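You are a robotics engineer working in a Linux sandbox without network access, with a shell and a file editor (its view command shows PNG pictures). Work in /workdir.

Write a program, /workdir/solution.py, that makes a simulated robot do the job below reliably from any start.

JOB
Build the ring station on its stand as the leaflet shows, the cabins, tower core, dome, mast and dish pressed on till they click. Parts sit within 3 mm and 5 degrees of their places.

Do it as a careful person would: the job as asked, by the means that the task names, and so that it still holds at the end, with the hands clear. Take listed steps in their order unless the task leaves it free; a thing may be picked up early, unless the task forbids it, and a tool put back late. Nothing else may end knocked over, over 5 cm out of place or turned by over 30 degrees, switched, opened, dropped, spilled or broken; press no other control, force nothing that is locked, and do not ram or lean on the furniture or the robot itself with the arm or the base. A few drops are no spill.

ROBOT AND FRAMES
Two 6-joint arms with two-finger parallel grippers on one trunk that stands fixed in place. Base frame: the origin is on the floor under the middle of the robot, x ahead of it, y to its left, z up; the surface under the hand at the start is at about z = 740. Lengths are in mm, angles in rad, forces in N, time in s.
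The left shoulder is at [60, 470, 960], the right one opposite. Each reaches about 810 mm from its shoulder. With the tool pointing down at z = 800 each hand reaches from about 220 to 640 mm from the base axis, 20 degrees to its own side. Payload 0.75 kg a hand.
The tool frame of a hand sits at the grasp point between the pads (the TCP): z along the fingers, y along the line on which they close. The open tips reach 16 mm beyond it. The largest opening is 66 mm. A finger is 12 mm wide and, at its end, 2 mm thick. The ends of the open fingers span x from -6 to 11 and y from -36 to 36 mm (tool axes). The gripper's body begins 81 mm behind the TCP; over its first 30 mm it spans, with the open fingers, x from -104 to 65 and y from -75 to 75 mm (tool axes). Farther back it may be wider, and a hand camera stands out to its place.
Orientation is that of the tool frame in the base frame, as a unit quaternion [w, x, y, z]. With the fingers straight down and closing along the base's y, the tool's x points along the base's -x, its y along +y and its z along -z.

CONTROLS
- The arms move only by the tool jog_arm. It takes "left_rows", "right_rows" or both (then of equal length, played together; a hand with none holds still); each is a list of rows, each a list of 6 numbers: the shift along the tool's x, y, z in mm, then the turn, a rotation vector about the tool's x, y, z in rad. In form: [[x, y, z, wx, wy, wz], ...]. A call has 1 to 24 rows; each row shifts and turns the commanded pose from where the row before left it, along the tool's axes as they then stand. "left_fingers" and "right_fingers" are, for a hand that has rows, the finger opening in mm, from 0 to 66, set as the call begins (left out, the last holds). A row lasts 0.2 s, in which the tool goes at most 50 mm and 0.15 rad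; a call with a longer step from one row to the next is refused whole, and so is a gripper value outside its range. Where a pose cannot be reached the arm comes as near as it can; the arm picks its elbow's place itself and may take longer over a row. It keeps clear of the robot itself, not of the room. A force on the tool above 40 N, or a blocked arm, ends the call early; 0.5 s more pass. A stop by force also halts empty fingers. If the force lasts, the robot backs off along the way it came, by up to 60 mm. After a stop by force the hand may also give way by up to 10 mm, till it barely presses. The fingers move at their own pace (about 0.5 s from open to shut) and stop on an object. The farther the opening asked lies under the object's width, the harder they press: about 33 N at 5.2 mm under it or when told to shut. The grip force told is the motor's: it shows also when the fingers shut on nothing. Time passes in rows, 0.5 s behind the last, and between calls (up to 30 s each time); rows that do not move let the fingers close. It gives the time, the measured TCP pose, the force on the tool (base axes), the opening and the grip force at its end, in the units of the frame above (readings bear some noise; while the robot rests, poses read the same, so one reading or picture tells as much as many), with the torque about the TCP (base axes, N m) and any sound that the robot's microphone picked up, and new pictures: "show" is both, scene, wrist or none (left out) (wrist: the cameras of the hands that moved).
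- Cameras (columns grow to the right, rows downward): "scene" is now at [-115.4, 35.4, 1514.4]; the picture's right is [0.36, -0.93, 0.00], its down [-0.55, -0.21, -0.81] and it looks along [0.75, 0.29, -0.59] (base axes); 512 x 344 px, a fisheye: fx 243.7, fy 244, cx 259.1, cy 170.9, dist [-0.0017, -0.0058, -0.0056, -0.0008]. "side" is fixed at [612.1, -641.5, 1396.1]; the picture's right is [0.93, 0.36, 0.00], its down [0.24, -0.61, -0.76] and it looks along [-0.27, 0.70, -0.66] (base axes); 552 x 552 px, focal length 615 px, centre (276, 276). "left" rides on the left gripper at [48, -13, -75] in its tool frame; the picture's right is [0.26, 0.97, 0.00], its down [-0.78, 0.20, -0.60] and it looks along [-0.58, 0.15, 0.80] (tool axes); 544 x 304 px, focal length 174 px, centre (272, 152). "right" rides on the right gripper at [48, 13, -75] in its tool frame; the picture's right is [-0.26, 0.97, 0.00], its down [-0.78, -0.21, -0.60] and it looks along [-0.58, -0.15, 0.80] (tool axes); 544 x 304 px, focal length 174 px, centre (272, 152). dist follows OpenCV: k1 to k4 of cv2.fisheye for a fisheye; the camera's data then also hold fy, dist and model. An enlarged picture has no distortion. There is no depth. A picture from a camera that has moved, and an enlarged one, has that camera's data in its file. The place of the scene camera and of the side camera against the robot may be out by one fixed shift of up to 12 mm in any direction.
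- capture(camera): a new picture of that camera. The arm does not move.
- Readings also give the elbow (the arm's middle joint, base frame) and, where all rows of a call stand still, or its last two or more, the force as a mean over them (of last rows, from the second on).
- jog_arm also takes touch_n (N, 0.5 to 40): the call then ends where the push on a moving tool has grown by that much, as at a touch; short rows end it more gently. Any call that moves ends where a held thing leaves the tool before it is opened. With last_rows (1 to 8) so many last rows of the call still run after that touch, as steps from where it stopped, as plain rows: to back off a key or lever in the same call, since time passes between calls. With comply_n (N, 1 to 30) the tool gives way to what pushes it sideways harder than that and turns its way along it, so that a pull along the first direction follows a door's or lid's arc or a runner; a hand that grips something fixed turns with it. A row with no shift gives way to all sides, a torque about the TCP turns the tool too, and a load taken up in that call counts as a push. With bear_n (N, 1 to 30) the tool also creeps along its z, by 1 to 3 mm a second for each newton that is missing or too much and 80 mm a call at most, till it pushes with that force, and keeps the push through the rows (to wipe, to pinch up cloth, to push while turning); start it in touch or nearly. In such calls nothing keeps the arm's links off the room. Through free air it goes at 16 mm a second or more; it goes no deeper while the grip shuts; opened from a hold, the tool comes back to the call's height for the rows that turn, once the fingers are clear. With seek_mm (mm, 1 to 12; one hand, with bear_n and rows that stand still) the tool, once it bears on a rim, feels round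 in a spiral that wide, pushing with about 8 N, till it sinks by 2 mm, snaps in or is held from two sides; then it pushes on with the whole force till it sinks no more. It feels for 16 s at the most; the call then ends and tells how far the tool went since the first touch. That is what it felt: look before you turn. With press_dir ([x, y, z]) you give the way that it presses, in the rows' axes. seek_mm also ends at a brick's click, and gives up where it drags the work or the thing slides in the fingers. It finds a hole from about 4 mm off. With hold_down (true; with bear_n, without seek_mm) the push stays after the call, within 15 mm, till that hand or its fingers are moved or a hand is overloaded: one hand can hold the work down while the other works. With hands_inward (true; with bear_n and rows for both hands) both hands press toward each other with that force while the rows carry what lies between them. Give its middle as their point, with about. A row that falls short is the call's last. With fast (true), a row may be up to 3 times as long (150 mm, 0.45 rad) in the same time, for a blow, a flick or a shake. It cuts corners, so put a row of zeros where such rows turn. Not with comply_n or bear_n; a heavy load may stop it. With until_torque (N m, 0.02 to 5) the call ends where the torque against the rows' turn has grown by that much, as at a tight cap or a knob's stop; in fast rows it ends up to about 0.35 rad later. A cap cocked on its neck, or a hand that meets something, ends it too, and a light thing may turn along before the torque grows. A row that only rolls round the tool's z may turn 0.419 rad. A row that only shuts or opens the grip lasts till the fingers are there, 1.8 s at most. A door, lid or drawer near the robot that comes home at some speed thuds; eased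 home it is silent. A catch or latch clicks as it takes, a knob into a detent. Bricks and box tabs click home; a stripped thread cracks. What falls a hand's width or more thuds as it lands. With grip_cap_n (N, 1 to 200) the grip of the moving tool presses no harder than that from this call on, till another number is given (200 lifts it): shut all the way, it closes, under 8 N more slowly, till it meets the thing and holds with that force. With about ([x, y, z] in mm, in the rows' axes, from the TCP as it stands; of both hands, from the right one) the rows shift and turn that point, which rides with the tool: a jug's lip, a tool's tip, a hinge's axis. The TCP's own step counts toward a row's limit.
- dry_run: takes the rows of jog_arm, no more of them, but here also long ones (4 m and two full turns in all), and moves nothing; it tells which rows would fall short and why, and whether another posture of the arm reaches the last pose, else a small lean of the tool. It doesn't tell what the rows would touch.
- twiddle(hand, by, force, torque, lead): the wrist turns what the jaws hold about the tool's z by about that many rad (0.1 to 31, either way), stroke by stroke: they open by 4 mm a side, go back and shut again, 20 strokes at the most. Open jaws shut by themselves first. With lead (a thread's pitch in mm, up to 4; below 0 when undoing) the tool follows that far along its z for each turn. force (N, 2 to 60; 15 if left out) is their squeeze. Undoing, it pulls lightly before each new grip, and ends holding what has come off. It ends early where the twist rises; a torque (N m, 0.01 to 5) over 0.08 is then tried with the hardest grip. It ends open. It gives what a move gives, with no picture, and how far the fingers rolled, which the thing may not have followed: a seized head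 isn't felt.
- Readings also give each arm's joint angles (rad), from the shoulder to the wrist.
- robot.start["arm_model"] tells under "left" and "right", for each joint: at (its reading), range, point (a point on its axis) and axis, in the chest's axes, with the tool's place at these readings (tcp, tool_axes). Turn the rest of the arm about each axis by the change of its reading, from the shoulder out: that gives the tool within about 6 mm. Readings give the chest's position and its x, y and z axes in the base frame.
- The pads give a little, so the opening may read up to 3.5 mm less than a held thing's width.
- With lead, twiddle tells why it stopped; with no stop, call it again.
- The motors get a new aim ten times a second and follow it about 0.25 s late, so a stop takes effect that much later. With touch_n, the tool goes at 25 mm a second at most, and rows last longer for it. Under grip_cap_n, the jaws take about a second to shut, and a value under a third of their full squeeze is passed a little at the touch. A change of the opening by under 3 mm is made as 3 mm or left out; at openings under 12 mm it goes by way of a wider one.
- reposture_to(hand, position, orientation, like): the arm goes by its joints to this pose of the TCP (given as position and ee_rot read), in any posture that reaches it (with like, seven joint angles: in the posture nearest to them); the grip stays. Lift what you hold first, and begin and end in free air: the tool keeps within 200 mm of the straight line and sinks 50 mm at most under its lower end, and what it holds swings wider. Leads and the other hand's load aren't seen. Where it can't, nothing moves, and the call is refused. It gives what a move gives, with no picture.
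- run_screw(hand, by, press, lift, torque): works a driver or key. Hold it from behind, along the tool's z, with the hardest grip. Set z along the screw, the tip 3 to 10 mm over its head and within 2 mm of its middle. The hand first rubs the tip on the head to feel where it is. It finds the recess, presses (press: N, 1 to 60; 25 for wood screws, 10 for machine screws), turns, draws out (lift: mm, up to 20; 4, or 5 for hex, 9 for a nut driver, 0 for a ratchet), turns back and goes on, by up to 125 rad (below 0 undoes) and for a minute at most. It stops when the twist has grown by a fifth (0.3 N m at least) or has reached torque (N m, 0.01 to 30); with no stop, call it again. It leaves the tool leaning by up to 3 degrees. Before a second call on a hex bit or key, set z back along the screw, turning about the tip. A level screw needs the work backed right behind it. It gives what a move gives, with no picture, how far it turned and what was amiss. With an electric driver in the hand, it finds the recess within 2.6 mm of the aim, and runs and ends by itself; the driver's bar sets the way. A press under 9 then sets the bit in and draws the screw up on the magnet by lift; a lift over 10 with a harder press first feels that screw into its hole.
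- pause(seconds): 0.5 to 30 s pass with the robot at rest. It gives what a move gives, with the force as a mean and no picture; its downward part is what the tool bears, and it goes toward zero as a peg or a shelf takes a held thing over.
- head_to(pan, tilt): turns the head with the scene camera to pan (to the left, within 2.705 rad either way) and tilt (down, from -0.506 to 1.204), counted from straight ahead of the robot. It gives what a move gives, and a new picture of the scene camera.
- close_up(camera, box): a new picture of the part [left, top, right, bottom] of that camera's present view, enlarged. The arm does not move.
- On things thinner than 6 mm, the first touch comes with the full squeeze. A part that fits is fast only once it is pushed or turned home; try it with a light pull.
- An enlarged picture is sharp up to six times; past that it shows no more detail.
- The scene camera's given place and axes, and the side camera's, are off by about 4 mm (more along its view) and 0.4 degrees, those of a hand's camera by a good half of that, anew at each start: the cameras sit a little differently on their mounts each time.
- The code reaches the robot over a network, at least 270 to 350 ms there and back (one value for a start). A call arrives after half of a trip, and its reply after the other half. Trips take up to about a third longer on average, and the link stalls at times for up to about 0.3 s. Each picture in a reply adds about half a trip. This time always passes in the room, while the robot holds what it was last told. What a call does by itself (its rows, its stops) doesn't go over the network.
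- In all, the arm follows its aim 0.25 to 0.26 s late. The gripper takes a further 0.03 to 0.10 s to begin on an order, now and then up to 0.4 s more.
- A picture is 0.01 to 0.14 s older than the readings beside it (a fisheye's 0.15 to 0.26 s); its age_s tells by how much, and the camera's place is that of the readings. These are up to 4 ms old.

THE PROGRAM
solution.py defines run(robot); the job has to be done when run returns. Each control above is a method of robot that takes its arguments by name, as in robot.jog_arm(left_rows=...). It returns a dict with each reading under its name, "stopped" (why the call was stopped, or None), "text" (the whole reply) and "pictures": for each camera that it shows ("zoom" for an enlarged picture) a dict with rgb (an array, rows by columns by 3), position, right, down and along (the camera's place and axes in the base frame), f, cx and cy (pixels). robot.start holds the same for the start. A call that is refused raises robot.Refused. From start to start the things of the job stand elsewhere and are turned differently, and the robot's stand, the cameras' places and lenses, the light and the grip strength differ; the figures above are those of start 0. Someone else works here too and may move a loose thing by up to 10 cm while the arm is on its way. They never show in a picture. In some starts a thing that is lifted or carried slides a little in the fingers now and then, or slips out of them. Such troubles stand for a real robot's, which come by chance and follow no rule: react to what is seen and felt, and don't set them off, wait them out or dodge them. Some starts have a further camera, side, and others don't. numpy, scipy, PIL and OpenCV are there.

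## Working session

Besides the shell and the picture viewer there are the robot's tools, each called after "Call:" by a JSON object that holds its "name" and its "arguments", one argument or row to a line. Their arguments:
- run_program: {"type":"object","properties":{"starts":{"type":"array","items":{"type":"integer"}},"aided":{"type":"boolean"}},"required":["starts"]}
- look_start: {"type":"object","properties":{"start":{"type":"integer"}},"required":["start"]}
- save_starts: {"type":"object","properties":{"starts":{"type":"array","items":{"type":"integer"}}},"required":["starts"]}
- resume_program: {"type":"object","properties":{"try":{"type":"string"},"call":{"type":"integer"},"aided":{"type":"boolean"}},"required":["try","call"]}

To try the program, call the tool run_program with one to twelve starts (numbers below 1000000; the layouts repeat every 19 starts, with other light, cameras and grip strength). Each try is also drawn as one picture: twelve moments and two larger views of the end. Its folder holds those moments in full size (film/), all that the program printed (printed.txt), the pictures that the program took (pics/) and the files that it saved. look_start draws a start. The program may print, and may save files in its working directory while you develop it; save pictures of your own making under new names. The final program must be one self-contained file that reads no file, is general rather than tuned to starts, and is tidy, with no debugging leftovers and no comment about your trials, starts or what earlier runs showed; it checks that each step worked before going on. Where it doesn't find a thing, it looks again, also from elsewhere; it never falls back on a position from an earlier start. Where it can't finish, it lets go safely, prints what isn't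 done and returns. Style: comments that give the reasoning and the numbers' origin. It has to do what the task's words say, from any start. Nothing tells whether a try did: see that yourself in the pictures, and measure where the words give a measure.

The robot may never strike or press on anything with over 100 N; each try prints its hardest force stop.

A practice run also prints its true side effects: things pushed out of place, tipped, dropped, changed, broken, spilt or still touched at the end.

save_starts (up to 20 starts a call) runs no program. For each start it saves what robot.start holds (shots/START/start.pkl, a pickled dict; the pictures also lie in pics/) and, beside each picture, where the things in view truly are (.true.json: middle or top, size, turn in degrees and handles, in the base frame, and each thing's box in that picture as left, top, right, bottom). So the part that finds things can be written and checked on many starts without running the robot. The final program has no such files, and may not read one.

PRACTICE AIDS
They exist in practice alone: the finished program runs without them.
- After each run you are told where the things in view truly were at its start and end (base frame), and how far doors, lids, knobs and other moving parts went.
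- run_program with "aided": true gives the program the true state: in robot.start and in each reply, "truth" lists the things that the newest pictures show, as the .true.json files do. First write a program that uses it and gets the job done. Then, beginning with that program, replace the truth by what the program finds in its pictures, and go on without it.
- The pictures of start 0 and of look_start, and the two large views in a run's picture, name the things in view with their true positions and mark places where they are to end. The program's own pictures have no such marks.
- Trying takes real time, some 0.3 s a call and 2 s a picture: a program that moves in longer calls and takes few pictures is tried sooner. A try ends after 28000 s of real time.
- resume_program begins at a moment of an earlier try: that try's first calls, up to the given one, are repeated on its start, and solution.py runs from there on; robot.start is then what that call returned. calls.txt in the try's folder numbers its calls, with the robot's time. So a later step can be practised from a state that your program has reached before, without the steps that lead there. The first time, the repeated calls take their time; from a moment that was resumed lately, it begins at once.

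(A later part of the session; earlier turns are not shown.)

```bash
cd /workdir; cat src/f_plan.py
```

```text
from e_scene import *

# ---------------------------------------------------------------------------------------------
# Planning: which hand takes which part how, so that it can also put it in its place
# ---------------------------------------------------------------------------------------------

# The hand in the tool's frame. A finger's sections: z, x from and to, y from and to (outward from its pad).
FINGER = np.array([[-81, -19, 19, 8, 28], [-58, -19, 25, 8, 29], [-48, -19, 23, 8, 29], [-37, -19.5, 19.5, 4.9, 24.2],
                   [15.6, -2, 9, 0, 2.6]])
# Its body, wrist, camera housing and camera, each as its least and its greatest corner.
BOXES = np.array([[(-36, -75, -111), (36, 75, -81)], [(-42, -50, -230), (42, 50, -111)],
                  [(-106, -24, -135), (-36, 24, -88)], [(36, -27, -105), (66, 27, -68)]], float)
CORNERS = np.array([[(b[i, 0], b[j, 1], b[k, 2]) for i in (0, 1) for j in (0, 1) for k in (0, 1)] for b in BOXES]).reshape(-1, 3)
BODY_ROOM = 5.      # the body keeps this much more room than the fingertips, being farther from where the camera aims
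PLAY = 4.           # room between each open finger and the part as the hand comes down
RELEASE = 3.        # and as it lets go
SIGHT = unit(TIP - (48, 0, -75))        # from the hand's camera to its fingertips


def hand_gap(P, narrow, wide):
    """About how far the nearest of the points (tool frame) is from the hand, while it opens from narrow to wide."""
    gap = 50.
    x, y, z = P[(np.abs(P[:, 0]) < 50) & (P[:, 2] > -81) & (P[:, 2] < 60)].T
    if len(x):
        x0, x1, y0, y1 = (np.interp(z, FINGER[:, 0], FINGER[:, k]) for k in range(1, 5))
        gap = np.max([x0 - x, x - x1, y0 + narrow / 2 - np.abs(y), np.abs(y) - y1 - wide / 2, z - 15.6], 0).min()
    P = P[P[:, 2] < -30]
    for low, high in BOXES if len(P) else ():
        gap = min(gap, np.maximum(low - P, P - high).max(1).min() - BODY_ROOM)
    return gap


def tightness(gap, least=-1.):
    return np.inf if gap < least else max(0, 2.5 - gap) ** 2 / 2


class Space:
    """Everything that a hand or a carried part could run into, as points."""

    def __init__(self, scene, *without):
        self.scene = scene
        things = [scene.stand, scene.leaflet] + scene.trays + scene.loose + scene.built
        if scene.missing(KINDS['panel']):       # a panel that was overlooked would be the worst thing to run into
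            things += [Thing(KINDS['panel'], H) for H in scene.holders()] * (scene.due() is not KINDS['panel'])
        P = np.concatenate([t.points() for t in things if t and t not in without])
        self.P = P[P[:, 2] > TABLE + TRAY_FLOOR + 1.5]
        self.tree, self.from_above = cKDTree(self.P), cKDTree(self.P[:, :2])
        self.coarse = self.P[np.unique(np.round(self.P / 8), axis=0, return_index=True)[1]]

    def gap(self, T, narrow, wide, fine=True):
        """The room round a hand at T: to things, and to the table or tray under it."""
        near = self.P[np.abs(self.P - T[:3, 3]).max(1) < 70] if fine else self.P[:0]
        gap = hand_gap(carry(inv(T), np.r_[near, self.coarse]), narrow, wide)
        tips = carry(T, [(x, y, 15.6) for x in (-2, 9) for y in (-wide / 2 - 2, wide / 2 + 2)])
        body = carry(T, CORNERS)
        return min(gap, (tips[:, 2] - self.scene.floor(tips)).min() + 1.5, body[:, 2].min() - TABLE - TRAY_FLOOR - BODY_ROOM)

    def part_gap(self, kind, T):
        return self.tree.query(carry(T, kind.skin[::5]), distance_upper_bound=40)[0].min()

    def crowding(self, kind, T):
        """What it costs to lower a part to T and lift it again. The ring overhangs, so the room counts as seen from above."""
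        return 2 * tightness(self.from_above.query(carry(T, kind.skin[::5])[:, :2], distance_upper_bound=40)[0].min() / 7, 1)

    def cost(self, T, width, opening, least, way_out):
        """What it costs to have the hand come down to T and go up again, open round a part.

        Under the ring it comes in along its fingers and leaves by way_out, and must not have the ring between them."""
        gap, steps = np.inf, np.outer((0, 12, 35), UP)
        if way_out.any():
            width, steps = 0, [*np.outer((0, 20, 45, 75), -T[:3, 2]), 10 * UP + way_out / 2, 10 * UP + way_out, 35 * UP + way_out]
        for step in steps:
            gap = min(gap, self.gap(shift(*step) @ T, width + 1, opening))
            if gap < least:
                break
        return tightness(gap, least)


class Grasp:
    """G is the tool's pose in the part's frame.

    A skewed grasp comes in turned by skew, and the closing fingers swing the part round to match."""

    def __init__(self, G, width, cost, middle=None, skew=np.eye(4), play=PLAY):
        self.G, self.width, self.cost, self.middle = G, width, cost, middle
        self.skew, self.opening = skew, min(width + 2 * play, 66)

    def varied(self, R, yaw, roll, lift, play):
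        """For a part that lies as R says: skewed, less deep, or with the fingers opened less."""
        up = R[2, :3]
        skew = pose(turn(yaw * up) @ turn(roll * np.cross(self.G[:3, 1], up)), self.middle) @ shift(*-self.middle)
        new = Grasp(self.G, self.width, self.cost + 2 + 10 * yaw ** 2 + 40 * roll ** 2 + (lift > 0) + (play < PLAY),
                    self.middle, skew, play + 12 * abs(yaw) + 4 * abs(roll))
        tips = [(x, side * (new.opening / 2 + 2.4), 15.6) for x in (-1.1, 8.4) for side in (1, -1)]
        new.G = shift(*up * max(lift, 1.2 - carry(R @ skew @ self.G, tips)[:, 2].min())) @ self.G
        return new


def leaning(pinch, down, leans):
    """The tool's poses for a pinch, either way round, as it leans about the closing line from pointing down."""
    middle, line, _, depth, _ = pinch
    for y in (np.array(line, float), -np.array(line, float)):
        z = unit(down - (down @ y) * y)
        for lean in leans:
            yield lean, pose(np.c_[np.cross(y, z), y, z], middle) @ about_y(lean) @ shift(*depth * UP - TIP)


def spares(kind, G, width):
    """Whether the hand at G keeps clear of the part that it is to take."""
    return hand_gap(carry(inv(G), kind.skin), width + 2 * PLAY, 66) > 0


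@lru_cache(None)
def grasps(kind, rest):
    """The ways to hold a part that lies so, by the pinches that are level."""
    R, out = kind.rests[rest], []
    up = R[2, :3]
    for pinch in (p for p in kind.pinches if abs(up @ p[1]) < .2):
        middle, _, width, depth, cost = pinch
        for lean, G in leaning(pinch, -up, rad(np.arange(-91, 92, 7))):
            # The fingertips' lower corner stays a millimetre above the floor.
            lift = max(0, 1.2 - carry(R @ G, [(-1.1, 0, 15.6), (8.4, 0, 15.6)])[:, 2].min())
            G = shift(*lift * up) @ G
            if carry(R @ G, CORNERS)[:, 2].min() > BODY_ROOM + 2 and lift < depth - .3 and spares(kind, G, width):
                out.append(Grasp(G, width, cost + (lean / .8) ** 2 + 2 * (lift / depth) ** 2, np.array(middle, float)))
    return out


@lru_cache(None)
def all_grasps(kind):
    """For a part that lies anyhow: each pinch from every side."""
    return [Grasp(G, p[2], p[4] + 1) for p in kind.pinches
            for _, G in leaning(p, np.roll(p[1], 1), rad(np.arange(0, 360, 12))) if spares(kind, G, p[2])]


@lru_cache(None)
def awkward_grasps(kind, rest, changes, free):
    """Grasps for a part that is hemmed in or barely in reach, with so many changes each. Only a free part can swing."""
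    R, out = kind.rests[rest], []
    upright = abs(R[2, 2]) > .99
    yaws = (0, -.3, .3, -.6, .6) if free and not (kind.symmetry == ROUND and upright) else (0,)
    plain = sorted(grasps(kind, rest), key=lambda g: g.cost)[:120 // changes ** 2]
    for yaw, roll, lift, play in product(yaws, (0, -.12, .12, -.22, .22) if free else (0,), (0, 3.5), (PLAY, 2)):
        if (yaw != 0) + (roll != 0) + (lift != 0) + (play != PLAY) == changes:
            out += [g.varied(R, yaw, roll, lift, play) for g in plain if not yaw or g.width < 30]      # a wider part jams instead
    # A round part on its side has to be gripped beyond its axis.
    least = 1.2 if kind.symmetry == ROUND and not upright else -1
    return [g for g in out if (g.middle - carry(g.G, TIP)) @ R[2, :3] > least]


def tips_on(lean):
    """The tool's pose with the fingertips on the origin: by their ends or, leaning, by their lower corners."""
    return DOWN @ about_y(lean) @ shift(*np.sign(lean) * np.array([4., 0, 0]) - TIP)


@lru_cache(None)
def presses(kind):
    """The ways to set the fingertips on top of a part that stands as built."""
    height, opening = kind.top
    options = [Grasp(shift(0, 0, height) @ tips_on(lean), opening, 4 * lean * lean) for lean in rad(np.arange(-48, 49, 8))]
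    return [g for g in options if hand_gap(carry(inv(shift(0, 0, 2) @ g.G), kind.skin), opening, opening) > 0]


def release_opening(T, width, tips_over):
    """A part that is to tip over needs room to fall between the fingers, unless it lies on one of them."""
    return 66 if tips_over and abs(T[2, 1]) < .3 else width + 2 * RELEASE


def on_edge(kind, grasp):
    """The least tilted pose in which a hand with that grasp can set a part on the table, so that it tips onto its underside.

    Up to 73 degrees its weight lies on that side. A part held off its middle would swing meanwhile."""
    G, by_faces = grasp.G, abs(grasp.G[2, 1]) > .9
    if by_faces or norm(np.cross(carry(G, TIP) - kind.middle, G[:3, 1])) < 10:
        tips = carry(G, [TIP + (x, y * (grasp.width / 2 + RELEASE + 3), 0) for x in (-6, 6) for y in (-1, 1)])
        for tilt in rad([0, 25, -25, 45, -45, 55, -55, 65, -65, 73, -73]):
            T = pose(turn(tilt * unit(np.cross(G[:3, 2], UP) if by_faces else G[:3, 1]))) @ shift(*-kind.middle)
            T = shift(0, 0, -carry(T, np.r_[kind.skin, tips] if by_faces else kind.skin)[:, 2].min()) @ T
            if carry(T @ G, CORNERS)[:, 2].min() > BODY_ROOM + TRAY_FLOOR + 2:
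                return T


class Choices:
    """One hand's poses for each grasp (rows) of a part at each of some poses (columns), with their costs.

    Reach is costed for all at once. Room is slow to reckon, so it is added only where a plan would use it."""

    def __init__(self, arm, space, grasps, poses, least=-1., above=0., picking=False, way_out=np.zeros(3)):
        self.space, self.grasps, self.poses, self.least, self.way_out = space, grasps, poses, least, way_out
        self.arm, self.openings = arm, [g.opening if picking else g.width + 2 * RELEASE for g in grasps]
        self.tools = poses @ np.reshape([g.skew @ g.G if picking else g.G for g in grasps], (-1, 1, 4, 4))
        strain = arm.strain(self.tools)
        if above:
            strain = np.maximum(strain, arm.strain(shift(0, 0, above) @ self.tools))
        # The camera judges distance least well, so it should look down on the part rather than across.
        lean, slant = (np.arccos(np.clip(-self.tools[..., 2, :3] @ line, -1, 1)) for line in (UP, SIGHT))
        self.costs = strain + .5 * lean ** 2 + (2.5 if above else .7) * slant ** 2
        if picking:      # a hand that is already over the part had better not turn far
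            near = norm(arm.tool()[:3, 3] - poses[0][:3, 3]) < 200
            self.costs += (1.5 if near else .1) * np.abs(arm.joints_for(self.tools) - arm.q)[..., 3:].max(-1)
        self.known = np.zeros(self.costs.shape, bool)

    def shun_long_ways(self):
        """For a hand that holds the part already: every further swing is a chance to lose it."""
        if self.arm.held:
            self.costs += 3 * np.abs(self.arm.joints_for(self.tools) - self.arm.q).max(-1)
        return self

    def confirm(self, b, k):
        """True if that cost was final already."""
        if self.known[b, k]:
            return True
        self.known[b, k] = True
        self.costs[b, k] += self.space.cost(self.tools[b, k], self.grasps[b].width, self.openings[b], self.least, self.way_out)
        return False

    def best(self):
        """The final cost and the column of each grasp's best pose."""
        for b, row in enumerate(self.costs):
            while np.isfinite(row.min()) and not self.confirm(b, row.argmin()):
                pass
        return self.costs.min(1), self.costs.argmin(1)

    def winner(self, own):
        """The least cost of all, with each grasp's own added, and its row and column."""
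        while self.costs.size:
            total = self.costs + np.reshape(own, (-1, 1))
            b, k = np.unravel_index(total.argmin(), total.shape)
            if np.isinf(total[b, k]) or self.confirm(b, k):
                return total[b, k], b, k
        return np.inf, 0, 0


class Plan:
    """arm takes thing, which lies at source, by grasp and brings it to target: into its place, or else onto the table.

    A grasp of no width drags the thing instead; source and target are then those of the spot that it touches."""

    def __init__(self, cost, arm, thing, grasp, source, target, place):
        self.cost, self.arm, self.thing, self.grasp = cost, arm, thing, grasp
        self.source, self.target, self.place = source, target, place

    @property
    def tool(self):
        """The hand's pose for taking the thing."""
        return self.source @ self.grasp.skew @ self.grasp.G


def cheapest(plans):
    return min((p for p in plans if p and np.isfinite(p.cost)), key=lambda p: p.cost, default=None)


# The rests that a part may be set down in, with their costs, if not only its first. A round part on its side may roll.
RELAY_RESTS = {'core': {1: 0, 0: 2}, 'panel': {1: 0}, 'cabin': {0: 0, 1: 2}}
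ONE_WAY_UP = ('segment', 'deck', 'dome', 'dish')       # the flat parts, which can be fitted only from lying right way up


class Planner:
    def __init__(self, scene, arms):
        self.scene, self.arms = scene, arms
        self.least = -1.        # the least room round the fingers as they come down on a part
        self.blocked = []       # spots where a part could not be set down

    def picks(self, arm, thing, space):
        """The grasps by which that hand can take the thing, with their costs and the thing's pose for each."""
        rest, poses = thing.kind.lying(thing.T)
        free, out = thing.place is None and not thing.fallen and self.scene.holder_of(thing.kind, thing.T) is None, []
        if norm(thing.centre - arm.shoulder) > STRETCH + HAND + 50:
            return out
        for changes, enough in ((0, 6), (1, 12), (2, 0)):
            options = awkward_grasps(thing.kind, rest, changes, free) if changes else grasps(thing.kind, rest)
            if thing.fallen and not changes:
                options, poses = options + all_grasps(thing.kind), thing.T @ thing.kind.spins
            costs, columns = Choices(arm, space, options, poses, self.least, picking=True,
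                                     way_out=self.scene.way_out(thing)).best()
            out += [(c + g.cost + thing.failures(arm, g), g, poses[k])
                    for c, g, k in zip(costs, options, columns) if np.isfinite(c)]
            out.sort(key=lambda pick: pick[0])
            if out and out[0][0] < enough:
                break
        return out

    def fittings(self, arm, kind, options, places, space):
        poses = np.concatenate([self.scene.stand.T @ place @ kind.spins for place in places])
        return Choices(arm, space, options, poses, least=.5, above=30)

    def direct(self, thing, arms, held=None, instead_of=None):
        """The best way to take the thing and fit it in one go: into an open place, or into that of another part."""
        space, plans = Space(self.scene, thing, instead_of), []
        places = [instead_of.place] if instead_of else self.scene.open_places(thing.kind)
        for arm in arms:
            picks = held or self.picks(arm, thing, space)
            ends = self.fittings(arm, thing.kind, [p[1] for p in picks], places, space).shun_long_ways()
            cost, b, k = ends.winner([p[0] for p in picks])
            if np.isfinite(cost):
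                plans.append(Plan(cost, arm, thing, *picks[b][1:], ends.poses[k], places[k // thing.kind.symmetry]))
        return cheapest(plans)

    def spots(self, thing, rest, space):
        """Poses on bare table or tray where a part might be set down. One that is not due keeps away from those that are."""
        shunned, out = [t.centre[:2] for t in self.scene.loose if t.kind is self.scene.due() is not thing.kind], []
        for spot in product(np.arange(310, 610, 20), np.arange(-480, 391, 20)):
            if (self.scene.inland(spot) > 25 and space.from_above.query(spot)[0] > 16
                    and all(norm(p - spot) > 110 for p in shunned) and all(norm(p - spot) > 50 for p in self.blocked)):
                T = shift(*spot, self.scene.floor((*spot, 0)))
                out += [T @ about_z(k * PI / 12) @ thing.kind.rests[rest] for k in range(24)]
        return np.reshape(out, (-1, 4, 4))

    def relay_cost(self, thing):
        """Setting a part down and taking it anew; dearer each time, so that it doesn't go on for ever."""
        return 5. + 4 * thing.relays

    def by_relay(self, thing, arms, held=None):
        """The first half of the best way that sets the thing down once, for the other hand or another grasp."""
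        kind, space, best = thing.kind, Space(self.scene, thing), None
        firsts = [(arm, held or self.picks(arm, thing, space)[:40]) for arm in arms]
        for rest, extra in RELAY_RESTS.get(kind.name, {0: 0}).items():
            spots, extra = self.spots(thing, rest, space), extra + self.relay_cost(thing)
            same = kind.symmetry if abs(kind.rests[rest][2, 2]) > .99 else 1
            halves = [[], []]
            for arm, picks in firsts:
                if picks and len(spots):
                    choices = Choices(arm, space, [p[1] for p in picks], spots, 1.).shun_long_ways()
                    halves[0].append((choices, np.array([p[0] for p in picks]), picks))
            for arm in self.arms if halves[0] else ():
                options = grasps(kind, rest)
                costs = (self.fittings(arm, kind, options, self.scene.open_places(kind), space).best()[0]
                         + [g.cost for g in options])
                keep = [b for b in np.argsort(costs)[:25] if np.isfinite(costs[b])]
                if keep:
                    halves[1].append((Choices(arm, space, [options[b] for b in keep], spots, 1.), costs[keep], None))
            if not all(halves):
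                continue
            crowding = np.full(len(spots) // same, np.nan)
            members = np.arange(len(spots)).reshape(-1, same, 24 // same).transpose(0, 2, 1).reshape(-1, same)
            for _ in range(1500):
                totals = [np.array([(c.costs + own[:, None]).min(0) for c, own, _ in half]) for half in halves]
                total = extra + sum(t.min(0)[members].min(1) for t in totals) + np.nan_to_num(crowding, nan=0, posinf=np.inf)
                n = total.argmin()
                if not total[n] < (best.cost if best else np.inf):
                    break
                if np.isnan(crowding[n]):
                    for m in np.argsort(total)[:40]:
                        crowding[m] = space.crowding(kind, spots[members[m, 0]])
                    continue
                chosen = []
                for half, t in zip(halves, totals):
                    h, i = np.unravel_index(t[:, members[n]].argmin(), (len(half), same))
                    choices, own, picks = half[h]
                    chosen.append((choices, (choices.costs[:, members[n, i]] + own).argmin(), members[n, i], picks))
                if all([choices.confirm(b, k) for choices, b, k, _ in chosen]):
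                    choices, b, k, picks = chosen[0]
                    best = Plan(total[n], choices.arm, thing, picks[b][1], picks[b][2], spots[k], None)
                    break
        return best

    def by_stand(self, things):
        """With no room on the table within both hands' reach, the stand can serve: a part that doesn't click moves
        on from an easy place to the hard one, and leaves its own to one of the things."""
        plans = []
        for old in self.scene.built:
            plan = old.kind is things[0].kind and not old.kind.clicks and self.direct(old, self.arms)
            after = plan and cheapest(self.direct(t, self.arms, instead_of=old) for t in things)
            if after:
                plan.cost += after.cost + self.relay_cost(old) + 5
                plans.append(plan)
        return cheapest(plans)

    def by_clearing(self, things):
        """Sets down elsewhere a neighbour that keeps the hands from one of the things."""
        def open_to_hands(thing, *without):
            return any(p[0] < 8 for arm in self.arms for p in self.picks(arm, thing, Space(self.scene, thing, *without)))
        for thing in (t for t in things if not t.fallen and not open_to_hands(t)):
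            for other in sorted(self.scene.loose, key=lambda t: norm(t.centre - thing.centre))[1:4]:
                plan = (other.kind is not thing.kind and other.relays < 2 and open_to_hands(thing, other)
                        and self.by_relay(other, self.arms))
                if plan:
                    return plan

    def aside(self, thing, arms, held=None, right_it=False):
        """Sets the thing down wherever there is room, away from where it lay and the nearer the middle the better.

        To right it, the hand takes it leaning far to one side and sets it on its edge leaning far to the other."""
        kind, space, plans = thing.kind, Space(self.scene, thing), []
        rest = 0 if right_it else 1 if kind.name == 'panel' else kind.lying(thing.T)[0]
        spots = self.spots(thing, rest, space)
        middles = spots[:, :3, :3] @ kind.middle + spots[:, :3, 3]
        extra = norm(middles - (380, 0, TABLE), axis=1) / 100 + 9 * (norm(middles - thing.centre, axis=1) < 60) + 30
        extra += [space.crowding(kind, T) for T in spots]
        for arm in arms:
            picks = [(*p, on_edge(kind, p[1]) if right_it else kind.rests[rest]) for p in held or self.picks(arm, thing, space)]
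            picks = [(cost, g, source, inv(kind.rests[rest]) @ T)
                     for cost, g, source, T in picks if T is not None][:40 if right_it else 10]
            widths = [release_opening(kind.rests[rest] @ tilt @ g.G, g.width, right_it) - 2 * RELEASE for _, g, _, tilt in picks]
            choices = Choices(arm, space, [Grasp(tilt @ g.G, width, 0) for (_, g, _, tilt), width in zip(picks, widths)],
                              spots, 1.)
            choices.shun_long_ways().costs += extra
            cost, b, k = choices.winner([p[0] for p in picks])
            if np.isfinite(cost):
                plans.append(Plan(cost, arm, thing, *picks[b][1:3], spots[k] @ picks[b][3], None))
        return cheapest(plans)

    def dragging(self, thing, arms):
        """A part that is too far off to be gripped can still be drawn nearer, by the shut fingertips set on its top."""
        kind, space, points, tops, plans = thing.kind, Space(self.scene, thing), thing.points(), [], []
        for middle in (carry(thing.T @ spin, pinch[0]) for spin in kind.spins[::6] for pinch in kind.pinches):
            under = points[norm((points - middle)[:, :2], axis=1) < 3, 2]
            tops += [(*middle[:2], under.max())] if len(under) else []
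        poses = np.array([shift(*top) @ about_z(k * PI / 12) for top in tops for k in range(24)])
        options = [Grasp(tips_on(lean), 0, 0) for lean in rad([-54, -46, -38, 38, 46, 54])]
        for arm in arms:
            home = (arm.shoulder - thing.centre) * (1, 1, 0)
            steps = [shift(*mm * unit(home)) for mm in range(10, 71, 10)]
            free = next((k for k, step in enumerate(steps) if space.part_gap(kind, step @ thing.T) < 4), len(steps))
            if free > 1 and min(norm((a.shoulder - thing.centre)[:2]) for a in self.arms) > 650:      # nearer, all parts are in reach
                cost, b, k = Choices(arm, space, options, poses, .5, picking=True).winner([30] * len(options))
                plans.append(Plan(cost, arm, thing, options[b], poses[k], steps[free - 1] @ poses[k], None))
        return cheapest(plans)

    def last_resort(self, thing, arms, held=None):
        """Rights a part that lies the wrong way up, or else sets it aside, or at least draws it nearer."""
        wrong = thing.T[2, 2] < .4 and thing.kind.name in ONE_WAY_UP
        plan = wrong and self.aside(thing, arms, held, True) or self.aside(thing, arms, held)
        return plan if plan or held else self.dragging(thing, arms)

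    def move(self, thing, arm):
        """That hand's best move with the thing."""
        best = self.direct(thing, [arm]) if thing.kind is self.scene.due() else None
        if thing.place is None and (best is None or best.cost > self.relay_cost(thing) + 4):
            best = cheapest([best, self.by_relay(thing, [arm])]) or self.last_resort(thing, [arm])
        return best

    def plan(self, things):
        """The best next move toward fitting one of the things, or None. The roundabout ways are tried only if need be."""
        if not things:
            return None
        best = cheapest(self.direct(t, self.arms) for t in things)
        for thing in sorted(things, key=lambda t: len(t.failed)):
            if best is None or best.place is not None and best.cost > self.relay_cost(thing) + 4:
                best = cheapest([best, self.by_relay(thing, self.arms)])
        if best is None or best.cost > 14:
            best = cheapest([best, self.by_stand(things)])
        return best or self.by_clearing(things) or cheapest(self.last_resort(t, self.arms) for t in things)

    def onward(self, arm, hopeful=True):
        """How to go on with a part in the hand, as it sits there: into its place, or else down somewhere.

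        If it has slid too far for that, it is set down as if it had not, and the table pushes it straight."""
        held, thing = arm.held, arm.held.thing
        now = Grasp(inv(held.P), held.width, 0)
        best = hopeful and thing.kind is self.scene.due() and self.direct(thing, [arm], [(0, now, None)])
        for way in (self.by_relay, self.last_resort):
            for grasp in (now, held.grasp):
                best = best or way(thing, [arm], [(0, grasp, None)])
        return best or Plan(0, arm, thing, held.grasp, None, held.source, None)

    def pressing(self, thing):
        """A hand and its pose for pressing on a part that stands on its pegs."""
        space, options = Space(self.scene, thing), presses(thing.kind)
        # On a panel's thin top both fingertips have to stand crosswise, or they slide off.
        poses = np.array([thing.T @ about_z(k * PI / 12)
                          for k in ((5, 6, 7, 17, 18, 19) if thing.kind.name == 'panel' else range(24))])
        winners = [Choices(arm, space, options, poses, .5, 30).winner([g.cost for g in options]) for arm in self.arms]
        return cheapest(Plan(cost, arm, thing, options[b], None, poses[k], thing.place)
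                        for arm, (cost, b, k) in zip(self.arms, winners))
```

```bash
cd /workdir; sed -n '678,684p;699,705p' runs/048_start55/calls.txt | cut -c1-700; ls runs/048_start55 | head -40; cat lg.py; cat dev/t_stand.py
```

```text
678 1158.9 s jog_arm
679 1160.0 s jog_arm
680 1161.1 s reposture_to
681 1161.5 s close_up
682 1163.5 s jog_arm
683 1166.2 s jog_arm
684 1167.4 s reposture_to
699 1203.8 s jog_arm
700 1204.9 s jog_arm
701 1206.1 s reposture_to
702 1206.5 s close_up
703 1208.5 s jog_arm
704 1211.4 s jog_arm
705 1212.5 s reposture_to
calls.txt
ck124.pkl
ck168.pkl
ck207.pkl
ck235.pkl
ck289.pkl
ck330.pkl
ck373.pkl
ck403.pkl
ck432.pkl
ck461.pkl
ck503.pkl
ck535.pkl
ck577.pkl
ck621.pkl
ck677.pkl
ck698.pkl
ck719.pkl
ck79.pkl
dbg
film
film.png
log.txt
pics
printed.txt
solution.py
import sys,re
"""lg.py run from to [regex]"""
d,a,b=sys.argv[1],int(sys.argv[2]),int(sys.argv[3]);pat=sys.argv[4] if len(sys.argv)>4 else '.'
import glob
for l in open(glob.glob('/workdir/runs/'+d+'*')[0]+'/log.txt'):
    m=re.match(r'\s*([\d.]+) #(\d+) (.*)',l)
    if not m:
        if re.search(pat,l): print(l.rstrip()[:200])
        continue
    n,t=int(m[2]),m[3]
    if not a<=n<=b: continue
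    if t.startswith('   >'):
        t=re.sub(r"\{.*\}","",t);t=re.sub(r"stops so far: \d+, the hardest at \d+ N( / )?","",t)
        if len(t.split())<=2: continue
    t=re.sub(r' +',' ',t).replace('[ ','[').replace(' ]',']');t=re.sub(r' sd \[.*','',t)
    if re.search(pat,t): print(n,t[:230])
from dv import *
import devrun
from h_build import *
b=pickle.load(open(sys.argv[1],'rb'))
t=[t for t in b.scene.loose if t.kind is b.scene.due()][0];print(t.T,t.fallen,t.centre)
sp=Space(b.scene,t);pl=b.planner
for arm in b.arms:
    t0=time.time();ps=pl.picks(arm,t,sp);print(arm.name,len(ps),time.time()-t0)
    for c,g,src in ps[:12]:
        T=src@g.G;e=on_edge(t.kind,g);print('%.1f'%c,g.width,carry(g.G,TIP),g.G[:3,2],'lean %.0f'%np.degrees(angle(T[:3,2],-UP)),None if e is None else np.degrees(angle(e[:3,2],UP)))
for f in (lambda:pl.direct(t,b.arms),lambda:pl.by_relay(t,b.arms),lambda:pl.aside(t,b.arms,None,True),lambda:pl.aside(t,b.arms)):
    t0=time.time();p=f();print(p and (p.cost,p.arm.name,p.grasp.width,np.degrees(angle(p.target[:3,2],UP))),time.time()-t0)
```

```bash
cd /workdir; cat src/e_scene.py
```

```text
from d_arm import *

# ---------------------------------------------------------------------------------------------
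# What is on the table, as the head camera finds it
# ---------------------------------------------------------------------------------------------

TABLE = 740.
TRAY_FLOOR = 5.
NEAR_TILES = [(x, y) for x in (350, 640) for y in (270, -60, -390)]
ALL_TILES = NEAR_TILES + [(x, y) for x in (350, 640) for y in (590, -710)] + [(870, 400), (870, -450)]


class Kind:
    """What all parts of one kind share. A part's frame has its origin under it and z up as built.

    rests are the ways it can lie, the usual one first. symmetry counts the turns about z after which
    it looks the same. pinches are the places to hold it by: (middle, closing line, width, how far the
    fingertips reach past the middle, cost). entry is how far above its place it meets its pegs or its
    hole, and top the height at which fingertips can press on it, with their opening."""

    def __init__(self, name, paint, count, rests, symmetry, pinches=(), entry=0, top=None, clicks=False):
        self.name, self.paint, self.count, self.symmetry, self.pinches = name, paint, count, symmetry, pinches
        self.entry, self.top, self.clicks = entry, top, clicks
        self.shape, self.sketch = SHAPES[name], SKETCHES[name]
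        self.skin = self.shape.skin(2 if count else 10 if name == 'leaflet' else 3)
        self.tree = cKDTree(self.skin)
        self.middle, self.half = (self.skin.min(0) + self.skin.max(0)) / 2, np.ptp(self.skin, axis=0) / 2
        self.radius = norm(self.skin - self.middle, axis=1).max()
        self.spins = np.array([about_z(2 * PI * k / symmetry) for k in range(symmetry)])
        self.rests = []
        for R in rests:
            T = R @ shift(*-self.middle)
            self.rests.append(shift(0, 0, -carry(T, self.skin)[:, 2].min()) @ T)
        self.free_rests = self.rests[name == 'panel':]       # a panel stands only in a holder

    def tumbles(self):
        """Poses with the part's middle at the origin and turned in all ways, some 20 degrees apart."""
        n = 240 if self.symmetry == ROUND else 110       # its axis runs through a spiral that covers the sphere evenly
        spins = np.arange(0, 2 * PI / self.symmetry - .01, rad(20))
        return [about_z(2.4 * k) @ about_y(np.arccos(1 - 2 * k / (n - 1))) @ about_z(a) @ shift(*-self.middle)
                for k in range(n) for a in spins]

    def lying(self, T):
        """Which rest the pose T is nearest to, and all poses that look like T and lie in that way."""
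        poses, ups = T @ self.spins, np.array([R[2, :3] for R in self.rests])
        if self.symmetry == ROUND:       # a round part's x axis is put where the rests have it
            poses = T @ about_z(np.arctan2(-T[2, 1], -T[2, 0])) @ self.spins
        alike = poses[:, 2, :3] @ ups.T
        k = alike.max(0).argmax()
        return k, poses if abs(ups[k][2]) > .99 else poses[[alike[:, k].argmax()]]


FLAT, OVER = pose(), about_x(PI)
ROUND = 24      # a round part counts as having this many equal headings
ACROSS, ALONG, THROUGH = (0, 1, 0), (1, 0, 0), (0, 0, 1)
KINDS = {k.name: k for k in [
    Kind('stand', GREY, 0, [FLAT], 2),
    Kind('ring_tray', SLATE, 0, [FLAT], 1),
    Kind('tower_tray', SLATE, 0, [FLAT], 1),
    Kind('leaflet', 0, 0, [FLAT], 1),
    Kind('cabin', ORANGE, 4, [FLAT, about_x(PI / 2), OVER, about_y(PI / 2)], 2,
         [((0, 0, 10), ACROSS, 19.7, 6, 0), ((0, 0, 10), ALONG, 41.5, 6, .5),
          ((14, 0, 10), ACROSS, 19.7, 4, 6), ((-14, 0, 10), ACROSS, 19.7, 4, 6)]
         + [((x, 0, 9.5), THROUGH, 19, 4, 6) for x in (0, 14, -14)], 9, (18.5, 0), True),
    Kind('segment', WHITE, 4, [FLAT, OVER], 1,
         [((80.6 * np.cos(a) - 80, 80.6 * np.sin(a), 4.75), (np.cos(a), np.sin(a), 0), 17, 3.5, 4 * a * a)
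          for a in rad([0, 10, -10, 20, -20, 29, -29])] + [((.6, 0, 4.75), THROUGH, 9.5, 5, 6)], 19, (9.5, 0)),
    Kind('deck', BLUE, 1, [FLAT, OVER], ROUND, [((0, 0, 5), ACROSS, 50, 3.5, 0), ((15, 0, 5), THROUGH, 10, 4, 6)], 19, (10, 22)),
    Kind('dish', YELLOW, 1, [FLAT, OVER, about_y(rad(52))], ROUND, [((0, 0, 16), ACROSS, 36, 5, 0)], 7, (13, 8), True),
    Kind('mast', RED, 1, [about_y(rad(96))], ROUND,
         [((0, 0, z), ACROSS, 9.6, 3.5, cost) for z, cost in ((22, 0), (27, .5), (18, 1))], 9, (42, 0), True),
    Kind('dome', WHITE, 1, [FLAT, about_y(rad(100)), OVER], ROUND, [((0, 0, 6), ACROSS, 34, 4.5, 0)], 9, (23, 5), True),
    Kind('panel', NAVY, 2, [FLAT, about_x(PI / 2)], 2,
         [((0, 0, 68), ACROSS, 3, 6, 0), ((10, 0, 71), ACROSS, 3, 4, 2), ((-10, 0, 71), ACROSS, 3, 4, 2),
          ((0, 0, 71), ALONG, 32, 4, .7), ((0, 0, 60), ALONG, 32, 5, .7), ((0, 0, 45), ALONG, 32, 5, 1)], 12, (76, 16)),
    Kind('core', GREY, 1, [about_y(PI / 2), FLAT], ROUND,
         [((0, 0, 24), ACROSS, 28, 7, 0), ((0, 0, 38), ACROSS, 28, 5, 1), ((0, 0, 54), ACROSS, 9.9, 4, 3)], 14, (63, 0), True)]}

# The leaflet's steps: each kind with its places in the stand's frame.
STEPS = [('segment', [about_z(PI / 4 + k * PI / 2) @ shift(80, 0, 48) for k in range(4)]),
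         ('cabin', [about_z(k * PI / 2) @ shift(80, 0, 58) @ about_z(PI / 2) for k in range(4)]),
         ('core', [shift(0, 0, 48)]),
         ('deck', [shift(0, 0, 92)]),
         ('dome', [shift(0, 0, 102)]),
         ('mast', [shift(0, 0, 116.5)]),
         ('dish', [shift(0, 0, 151.5)]),
         ('panel', [shift(48, 0, 48), shift(-48, 0, 48)])]


class Thing:
    def __init__(self, kind, T, merit=1.):
        self.kind, self.T, self.merit = kind, T, merit
        self.failed = []        # the hands and grasps that didn't hold it
        self.relays = self.looks = 0        # how often it has been set down, and looked at in vain
        self.place = None       # its pose in the stand's frame, once it is on it
        self.fallen = False     # whether it lies anyhow on other things or under the ring, where one view can't place it
        self.clicked, self.home, self.high, self.pushes = False, False, 0., 0

    def failures(self, arm, grasp):
        """The added cost of trying again what has failed before. A part that didn't swing for one grasp won't for another."""
        def alike(a, g):
            same = a is arm and norm(apart(g.G, grasp.G) * (1, 1, 1, 20, 20, 20)) < 8
            return same or all(differ(skew, pose(), 99, 15) for skew in (g.skew, grasp.skew))
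        return sum(1 + 3 * alike(a, g) for a, g in self.failed)

    @property
    def centre(self):
        return carry(self.T, self.kind.middle)

    def points(self):
        return carry(self.T, self.kind.skin)

    def overlaps(self, other):
        if norm(self.centre - other.centre) > self.kind.radius + other.kind.radius:
            return False
        return (other.kind.tree.query(carry(inv(other.T), self.points()))[0] < 3).mean() > .12


class Scene:
    """The stand, the trays, the leaflet, the loose parts and the parts built so far."""

    def __init__(self, robot):
        self.robot = robot
        self.stand, self.trays, self.leaflet = None, [], None
        self.loose, self.built = [], []
        self.phantoms = []                     # parts that a closer look didn't bear out
        self.station = SHAPES['stand']
        self.head = None
        self.slip = np.zeros(3)                # the head camera's true place less its stated one

    def station_without(self, thing):
        return SHAPES['stand'] + join(t.kind.shape.at(t.place) for t in self.built if t is not thing)

    def put_on(self, thing, place):
        thing.place, thing.T = place, self.stand.T @ place
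        thing.fallen, thing.clicked, thing.home, thing.pushes = False, False, False, 0
        self.built.append(thing)
        self.station = self.station_without(None)

    def forget(self, thing):
        """The thing is no longer where it was, on the table or on the stand."""
        (self.loose if thing.place is None else self.built).remove(thing)
        thing.place, self.station = None, self.station_without(None)

    def open_places(self, kind):
        return [p for p in dict(STEPS)[kind.name] if not any(t.kind is kind and np.array_equal(t.place, p) for t in self.built)]

    def due(self):
        """The kind of part that the leaflet wants next, or None."""
        return next((KINDS[name] for name, _ in STEPS if self.open_places(KINDS[name])), None)

    def floor(self, P):
        """The height of the table or tray under these points."""
        P = np.asarray(P)
        z = np.full(P.shape[:-1], TABLE)
        for tray in self.trays:
            inside = (np.abs(carry(inv(tray.T), P)[..., :2]) < tray.kind.half[:2]).all(-1)
            z = np.where(inside, TABLE + TRAY_FLOOR, z)
        return z

    def inland(self, point):
        """How far a point lies inside the area that trays and stand span. That is surely table; its edges aren't known."""
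        corners = [carry(t.T, np.array(rectangle(-1, 1, -1, 1, 0)) * t.kind.half) for t in self.trays]
        hull = cv2.convexHull(np.concatenate(corners + [carry(self.stand.T, circle(90, 0))])[:, :2].astype(np.float32))
        return cv2.pointPolygonTest(hull, (float(point[0]), float(point[1])), True)

    def holders(self):
        """The poses of panels that stand in the tower tray's two holders."""
        return [t.T @ shift(97, y, TRAY_FLOOR + 1) @ about_z(PI / 2)
                for t in self.trays if t.kind.name == 'tower_tray' for y in (-45, 45)]

    def holder_of(self, kind, T):
        near = [H for H in self.holders() if kind.name == 'panel' and norm(carry(H, kind.middle) - carry(T, kind.middle)) < 20]
        return near[0] if near else None

    def resting(self, kind, T):
        """T set flat on the table or tray, in the way of lying that it is nearest to."""
        holder = self.holder_of(kind, T)
        if holder is not None:
            return holder
        rest, (T, *_) = kind.lying(T)
        up, middle = T[:3, :3] @ kind.rests[rest][2, :3], carry(T, kind.middle)
        R = turn(unit(np.cross(up, UP)) * angle(up, UP)) @ T[:3, :3]
        return pose(R, (*middle[:2], self.floor(middle) + carry(kind.rests[rest], kind.middle)[2])) @ shift(*-kind.middle)

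    def photograph(self, spots):
        """A sharp view from the head, pieced together from enlargements round these spots on the table."""
        if self.head is None:
            self.head = View(self.robot.head_to(pan=-.05, tilt=.9)['pictures']['scene'])
        tiles = []
        for x, y in spots:
            C = carry(inv(self.head.camera), (x, y, TABLE))
            off = np.hypot(*C[:2])
            u, v = self.head.c + self.head.f * np.arctan2(off, C[2]) * C[:2] / off      # the fisheye's projection
            tiles.append(View(self.robot.close_up(camera='scene', box=[u - 52, v - 52, u + 52, v + 52])['pictures']['zoom']))
        view = mosaic(tiles, 1000.)      # about a pixel to the millimetre, which the search is made for
        return view.variant(shift(*self.slip) @ view.camera)

    def correct_slip(self, d):
        """The head camera has turned out to stand d from where it was taken to, and so has all that it saw."""
        self.slip = self.slip + d
        for thing in [self.stand, self.leaflet] + self.trays + self.loose:
            if thing:
                thing.T = shift(*d) @ thing.T

    def drop_on_floor(self, view, T, kind, height):
        """T slid along the line of sight until the part's middle is at that height."""
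        centre = carry(T, kind.middle)
        return shift(*view.on_level(view.project(centre), height) - centre) @ T

    def find_large(self, view, kind, shape, spots, headings, reach):
        """The stand, a tray or the leaflet: the best match near any of the spots."""
        tries = []
        for spot in spots:
            piece = view.around(carry(shift(*spot), kind.middle), kind.radius + reach)
            tries += [(*sweep(shape, shift(*spot) @ about_z(a), piece, reach), piece) for a in headings]
        fits = []
        for _, T, piece in sorted(tries, key=lambda t: -t[0])[:4]:
            T = self.drop_on_floor(view, T, kind, TABLE + kind.middle[2])
            fits.append(Fit(shape, [piece], T, doubt(T, (15, 15, 6 if self.stand is None else 1), (.3, .3, 4))))
        return max(fits, key=lambda f: f.score)

    def find_stand(self, view):
        """Its black foot is the darkest large patch on the table."""
        dark = -cv2.blur(np.log(view.rgb[::4, ::4].max(2).astype(np.float32) + 10), (22, 18))
        P = view.on_level(np.stack(np.meshgrid(np.arange(dark.shape[1]), np.arange(dark.shape[0])), -1) * 4, TABLE)
        dark -= cv2.blur(dark, (50, 50)) + 9 * ((P[..., 0] < 300) | (P[..., 0] > 720) | (np.abs(P[..., 1] + 60) > 400))
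        spots = []
        for _ in range(3):
            spots.append(P.reshape(-1, 3)[dark.argmax()])
            dark[norm(P - spots[-1], axis=-1) < 80] = -99
        fit = self.find_large(view, KINDS['stand'], self.station, spots, np.arange(0, 2 * PI if self.built else PI, rad(6)), 45)
        if fit.match < .5:
            raise Trouble('the stand is not to be seen')
        return fit.T

    def first_survey(self):
        view = self.photograph(NEAR_TILES)
        T = self.find_stand(view)
        # The stand's size in the picture tells how far the camera is off along its line of sight.
        along = unit(T[:3, 3] - view.camera[:3, 3])
        self.slip = along * (TABLE - T[2, 3]) / along[2]
        view = view.variant(shift(*self.slip) @ view.camera)
        self.stand = Thing(KINDS['stand'], level(shift(*self.slip) @ T))
        y = T[1, 3]
        for name, spots in (('ring_tray', [(450, y + 250)]), ('tower_tray', [(450, y - 240)]),
                            ('leaflet', [(660, y - 120), (660, y + 30)])):
            fit = self.find_large(view, KINDS[name], SKETCHES[name], [(*s, TABLE) for s in spots],
                                  rad(np.arange(-16, 17, 2.5)), 140)
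            if fit.match > .4:
                thing = Thing(KINDS[name], level(fit.T))
                if name == 'leaflet':
                    self.leaflet = thing
                else:
                    self.trays.append(thing)
        self.find_parts(view)

    def judge(self, view, kind, T, cov):
        """Fits a part near T. Its merit, up to 1, tells how well its edges and its colour are borne out."""
        piece = view.around(carry(T, kind.middle), kind.radius + 15)
        fit = Fit(kind.sketch, [piece], T, cov, first=1)
        mask = cv2.erode(piece.silhouette(kind.sketch, fit.T), np.ones((2, 2))) > 0
        filled = piece.likeness(kind.paint)[mask].mean() if mask.any() else 0
        return Thing(kind, fit.T, (fit.match + fit.rim) / 2 * min(1, .25 + 1.5 * filled) * fit.count / (fit.count + 3))

    def heat(self, view, kind, solids, outlines):
        """How many edges of the kind's colour lie round each pixel, away from the solids, the leaflet and the outlines."""
        free = view.rgb.any(2) * (1 - view.mask(view.cover[view.cover[:, :, 2].max(1) < 150]))       # less the hand's own fingers
        for shape, T in solids + ([(SHAPES['leaflet'], self.leaflet.T @ shift(0, 0, 6))] if self.leaflet else []):
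            free[view.silhouette(shape, T) > 0] = 0
        for shape, T in outlines:
            for u in Contour(shape, T, view, 5000).u:
                cv2.circle(free, (round(u[0]), round(u[1])), 3, 0, -1)
        edges = view.once('edges', lambda: norm(np.dstack(view.slopes(1.)), axis=2))
        heat = edges ** 2 / (edges ** 2 + .04 ** 2) * view.likeness(kind.paint) * cv2.erode(free, np.ones((7, 7)))
        return cv2.GaussianBlur(heat.astype(np.float32), (0, 0), 8)

    def seeds(self, view, kind, count, within):
        """The pixels most likely to show a part of that kind on the table."""
        heat = self.heat(view, kind, self.solids(), [(t.kind.shape, t.T) for t in self.trays])[::4, ::4].copy()
        P = view.on_level(np.stack(np.meshgrid(np.arange(heat.shape[1]), np.arange(heat.shape[0])), -1) * 4, TABLE)
        heat[(P[..., 0] < 240) | (np.hypot(P[..., 0] - 60, np.abs(P[..., 1]) - 470) > 780) | (np.abs(P[..., 1]) > 750)] = 0
        out = []
        while len(out) < count and heat.max() > .015:
            v, u = np.unravel_index(heat.argmax(), heat.shape)
            out += [(4 * u, 4 * v)] * (self.inland(P[v, u]) > -within)
            cv2.circle(heat, (int(u), int(v)), int(3 + kind.radius / 7), 0, -1)
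        return out

    def candidates(self, view, kind, seed, rests):
        """The best fits of a part that lies, in one of these ways, at about that pixel."""
        tries, reach = [], 12 + kind.radius * .6
        for rest in rests:
            height = carry(rest, kind.middle)[2]
            spot = view.on_level(seed, TABLE + TRAY_FLOOR + height) - height * UP
            piece = view.around(spot + height * UP, kind.radius + reach)
            same = kind.symmetry if abs(rest[2, 2]) > .99 else 1
            for a in np.arange(0, 2 * PI / same - .01, rad(10 if kind.radius > 40 else 15)):
                tries.append((*sweep(kind.sketch, shift(*spot) @ about_z(a) @ rest, piece, reach), height))
        out = []
        for score, T, height in sorted(tries, key=lambda t: -t[0])[:4 * len(rests) + 8 * (kind.count == 1)]:
            T = self.drop_on_floor(view, T, kind, self.floor(carry(T, kind.middle)) + height)
            out.append(self.judge(view, kind, T, doubt(T, (8, 8, 2), (5, 5, 12))))
        return out

    def find_parts(self, view, within=170):
        """Confirms the trays and the loose parts in a view, then searches up to within mm outside them for the other parts."""
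        for tray in self.trays:
            if view.shows(tray.points()[::50] + 12 * UP) > .7:
                self.refit_tray(view, tray)
        view = view.variant(cover=self.furniture())
        for thing in self.loose[:]:
            if not thing.fallen and view.shows(thing.points()[::10] + 3 * UP) > .7:
                new = self.judge(view, thing.kind, thing.T, doubt(thing.T, (5, 5, 1), (2, 2, 5)))
                if new.merit < .3 or norm(new.centre - thing.centre) > 14:
                    self.forget(thing)
                elif new.merit > .45:
                    thing.T, thing.merit = self.resting(thing.kind, new.T), max(thing.merit, new.merit)
        # Clear matches in the usual way of lying are taken first, so that they can't be mistaken for others.
        for most_rests, least_merit in ((1, .5), (4, .4)):
            for kind in (k for k in KINDS.values() if self.wanted(k)):
                if kind.name == 'panel' and most_rests == 1:
                    found, least = [self.judge(view, kind, H, doubt(H, (3, 3, .5), 1)) for H in self.holders()], .35
                else:
                    seeds, least = self.seeds(view, kind, 2 + 3 * self.wanted(kind), within), least_merit
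                    found = [t for seed in seeds for t in self.candidates(view, kind, seed, kind.free_rests[:most_rests])]
                for thing in sorted(found, key=lambda t: -t.merit):
                    if thing.merit > least and self.wanted(kind) and self.credible(thing):
                        thing.T = self.resting(kind, thing.T)
                        self.loose.append(thing)
                        if self.missing(kind) < 0:      # one too many: the least likely was a mistake
                            self.forget(min(self.doubtful(kind) + [thing], key=lambda t: t.merit))

    def find_fallen(self, views, kind, point):
        """Searches round a point, which the views show from several sides, for a part that lies there in any way."""
        known = self.solids() + [(t.kind.shape, t.T) for t in self.trays]
        views = [v.variant(cover=known) for v in views]
        grid = np.mgrid[-112:113:4, -112:113:4, 4:120:4].reshape(3, 57, -1).transpose(1, 2, 0) + (*point[:2], TABLE)
        heats = [sample(self.heat(v, kind, [], known), v.project(grid)) for v in views]
        heat, found = np.mean(np.sqrt(heats), 0), []
        for _ in range(3):
            k = np.unravel_index(heat.argmax(), heat.shape)
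            pieces = [views[n].around(grid[k], 2 * kind.radius + 15) for n in np.argsort([-h[k] for h in heats])]
            heat[norm(grid - grid[k], axis=2) < 12 + kind.radius / 2] = 0
            # Sliding the part's picture in one view after another settles its place; the worse turns drop out on the way.
            tries = [(0, shift(*grid[k]) @ R) for R in kind.tumbles()]
            for piece, keep in zip(pieces[:3] + pieces[:1], (150, 60, 30, 10)):
                swept = [(score, *sweep(kind.sketch, T, piece, 12 + kind.radius * .7)) for score, T in tries]
                tries = sorted([(a + b, T) for a, b, T in swept], key=lambda t: -t[0])[:keep]
            for _, T in tries:
                for _ in range(2):
                    T = Fit(kind.sketch, pieces, T, doubt_from(T, T @ shift(*kind.middle), 5, 10)).T
                # The views disagree by a millimetre or two, so each judges for itself.
                merits = sorted(self.judge(v, kind, T, doubt(T, 1, .5)).merit for v in views)
                found.append(Thing(kind, T, np.mean(merits[-3:])))
                found[-1].fallen = differ(T, self.resting(kind, T), 5, 7) or self.at_ring(found[-1])
            found = [t for t in found if norm(t.centre - point) < 200 and t.points()[:, 2].min() > TABLE - 5 and self.credible(t)]
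            best = max(found, key=lambda t: t.merit, default=None)
            if best and best.merit > .6:
                break
        if best and best.merit > .45:
            self.loose.append(best)

    def credible(self, thing):
        mistaken = any(t.kind is thing.kind and t.fallen == thing.fallen and norm(t.centre - thing.centre) < 12
                       for t in self.phantoms)
        printed = self.leaflet and self.leaflet.kind.tree.query(carry(inv(self.leaflet.T), thing.centre))[0] < 12
        return not mistaken and not printed and not any(map(thing.overlaps, self.loose + self.built))

    def refit_tray(self, view, tray):
        fit = Fit(tray.kind.shape, [view], tray.T, doubt(tray.T, (4, 4, .7), (.2, .2, 1.5)))
        if fit.match > .5 and fit.count > 150:
            tray.T = level(fit.T)
        return fit

    def refresh(self, view):
        """Brings the trays and the parts that a close view shows into line with it, so that the gaps between them are right."""
        for tray in self.trays:
            self.refit_tray(view.variant(cover=self.solids()), tray)
        for thing in self.loose:
            if not thing.fallen and view.shows(thing.points()[::10]) > .5:
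                T = self.resting(thing.kind, thing.T)
                fit = Fit(thing.kind.shape, [view.variant(cover=self.beside(thing))], T, doubt(T, (4, 4, 1), (1, 1, 6)))
                if fit.match > .6 and fit.count > 30:
                    thing.T = self.resting(thing.kind, fit.T)

    def beside(self, thing):
        """All that may hide some of the thing. A panel leans in its holder, so it counts as 4 mm larger all round."""
        near = [t for t in self.loose + self.trays if t is not thing and norm(t.centre - thing.centre) < t.kind.radius + 110]
        return ([(self.station_without(thing) if thing.place is not None else self.station, self.stand.T)]
                + [(block(-20, 20, -5.5, 5.5, 16, 80) if t.kind.name == 'panel' else t.kind.shape, t.T) for t in near])

    def at_ring(self, thing):
        return norm((thing.centre - self.stand.centre)[:2]) < 100

    def way_out(self, thing):
        """The level shift that draws a part out from under the ring, so that it can be lifted without catching on it."""
        points, out = thing.points()[::5], (thing.centre - self.stand.centre) * (1, 1, 0)
        roof = np.concatenate([t.points() for t in [self.stand] + self.built])
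        roof = roof[roof[:, 2] > points[:, 2].max()]
        if thing.place is not None or not len(roof) or norm(out) > 170:
            return np.zeros(3)
        roof, out = cKDTree(roof[:, :2]), unit(out)
        return out * next((mm for mm in range(0, 120, 4) if roof.query((points + mm * out)[:, :2])[0].min() > 4), 0)

    def stand_seen(self):
        """The stand's pose as the head camera has it now."""
        view = self.photograph([self.stand.T[:2, 3] + (25, 0)])
        fit = Fit(self.station, [view], self.stand.T, doubt(self.stand.T, (4, 4, .5), (.2, .2, 2)))
        return level(fit.T if fit.match > .55 else self.find_stand(self.photograph(NEAR_TILES)))

    def survey(self, tiles=NEAR_TILES, within=170):
        view = self.photograph(tiles)
        fit = Fit(self.station, [view.around(self.stand.centre, 170)], self.stand.T, doubt(self.stand.T, (4, 4, .5), (.2, .2, 2)))
        if fit.match < .55 or norm(fit.T[:2, 3] - self.stand.T[:2, 3]) > 5:
            self.move_stand(self.find_stand(view))
        self.find_parts(view, within)

    def move_stand(self, T):
        """The stand looks the same after half a turn; of the two, the pose nearer the last one is kept."""
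        self.stand.T = level(T @ about_z(PI * (T[:3, 0] @ self.stand.T[:3, 0] < 0)))
        for thing in self.built:
            thing.T = self.stand.T @ thing.place

    def missing(self, kind):
        return kind.count - sum(t.kind is kind for t in self.loose + self.built)

    def doubtful(self, kind):
        return [t for t in self.loose if t.kind is kind and t.merit < .6 and self.holder_of(kind, t.T) is None]

    def wanted(self, kind):
        return self.missing(kind) + len(self.doubtful(kind))

    def lacks(self):
        return any(self.missing(kind) for kind in KINDS.values())

    def furniture(self):
        return [(self.station, self.stand.T)] + [(t.kind.shape, t.T) for t in self.trays]

    def solids(self):
        return [(self.station, self.stand.T)] + [(t.kind.shape, t.T) for t in self.loose]


def level(T):
    """T set flat on the table."""
    return shift(T[0, 3], T[1, 3], TABLE) @ about_z(np.arctan2(T[1, 0], T[0, 0]))
```

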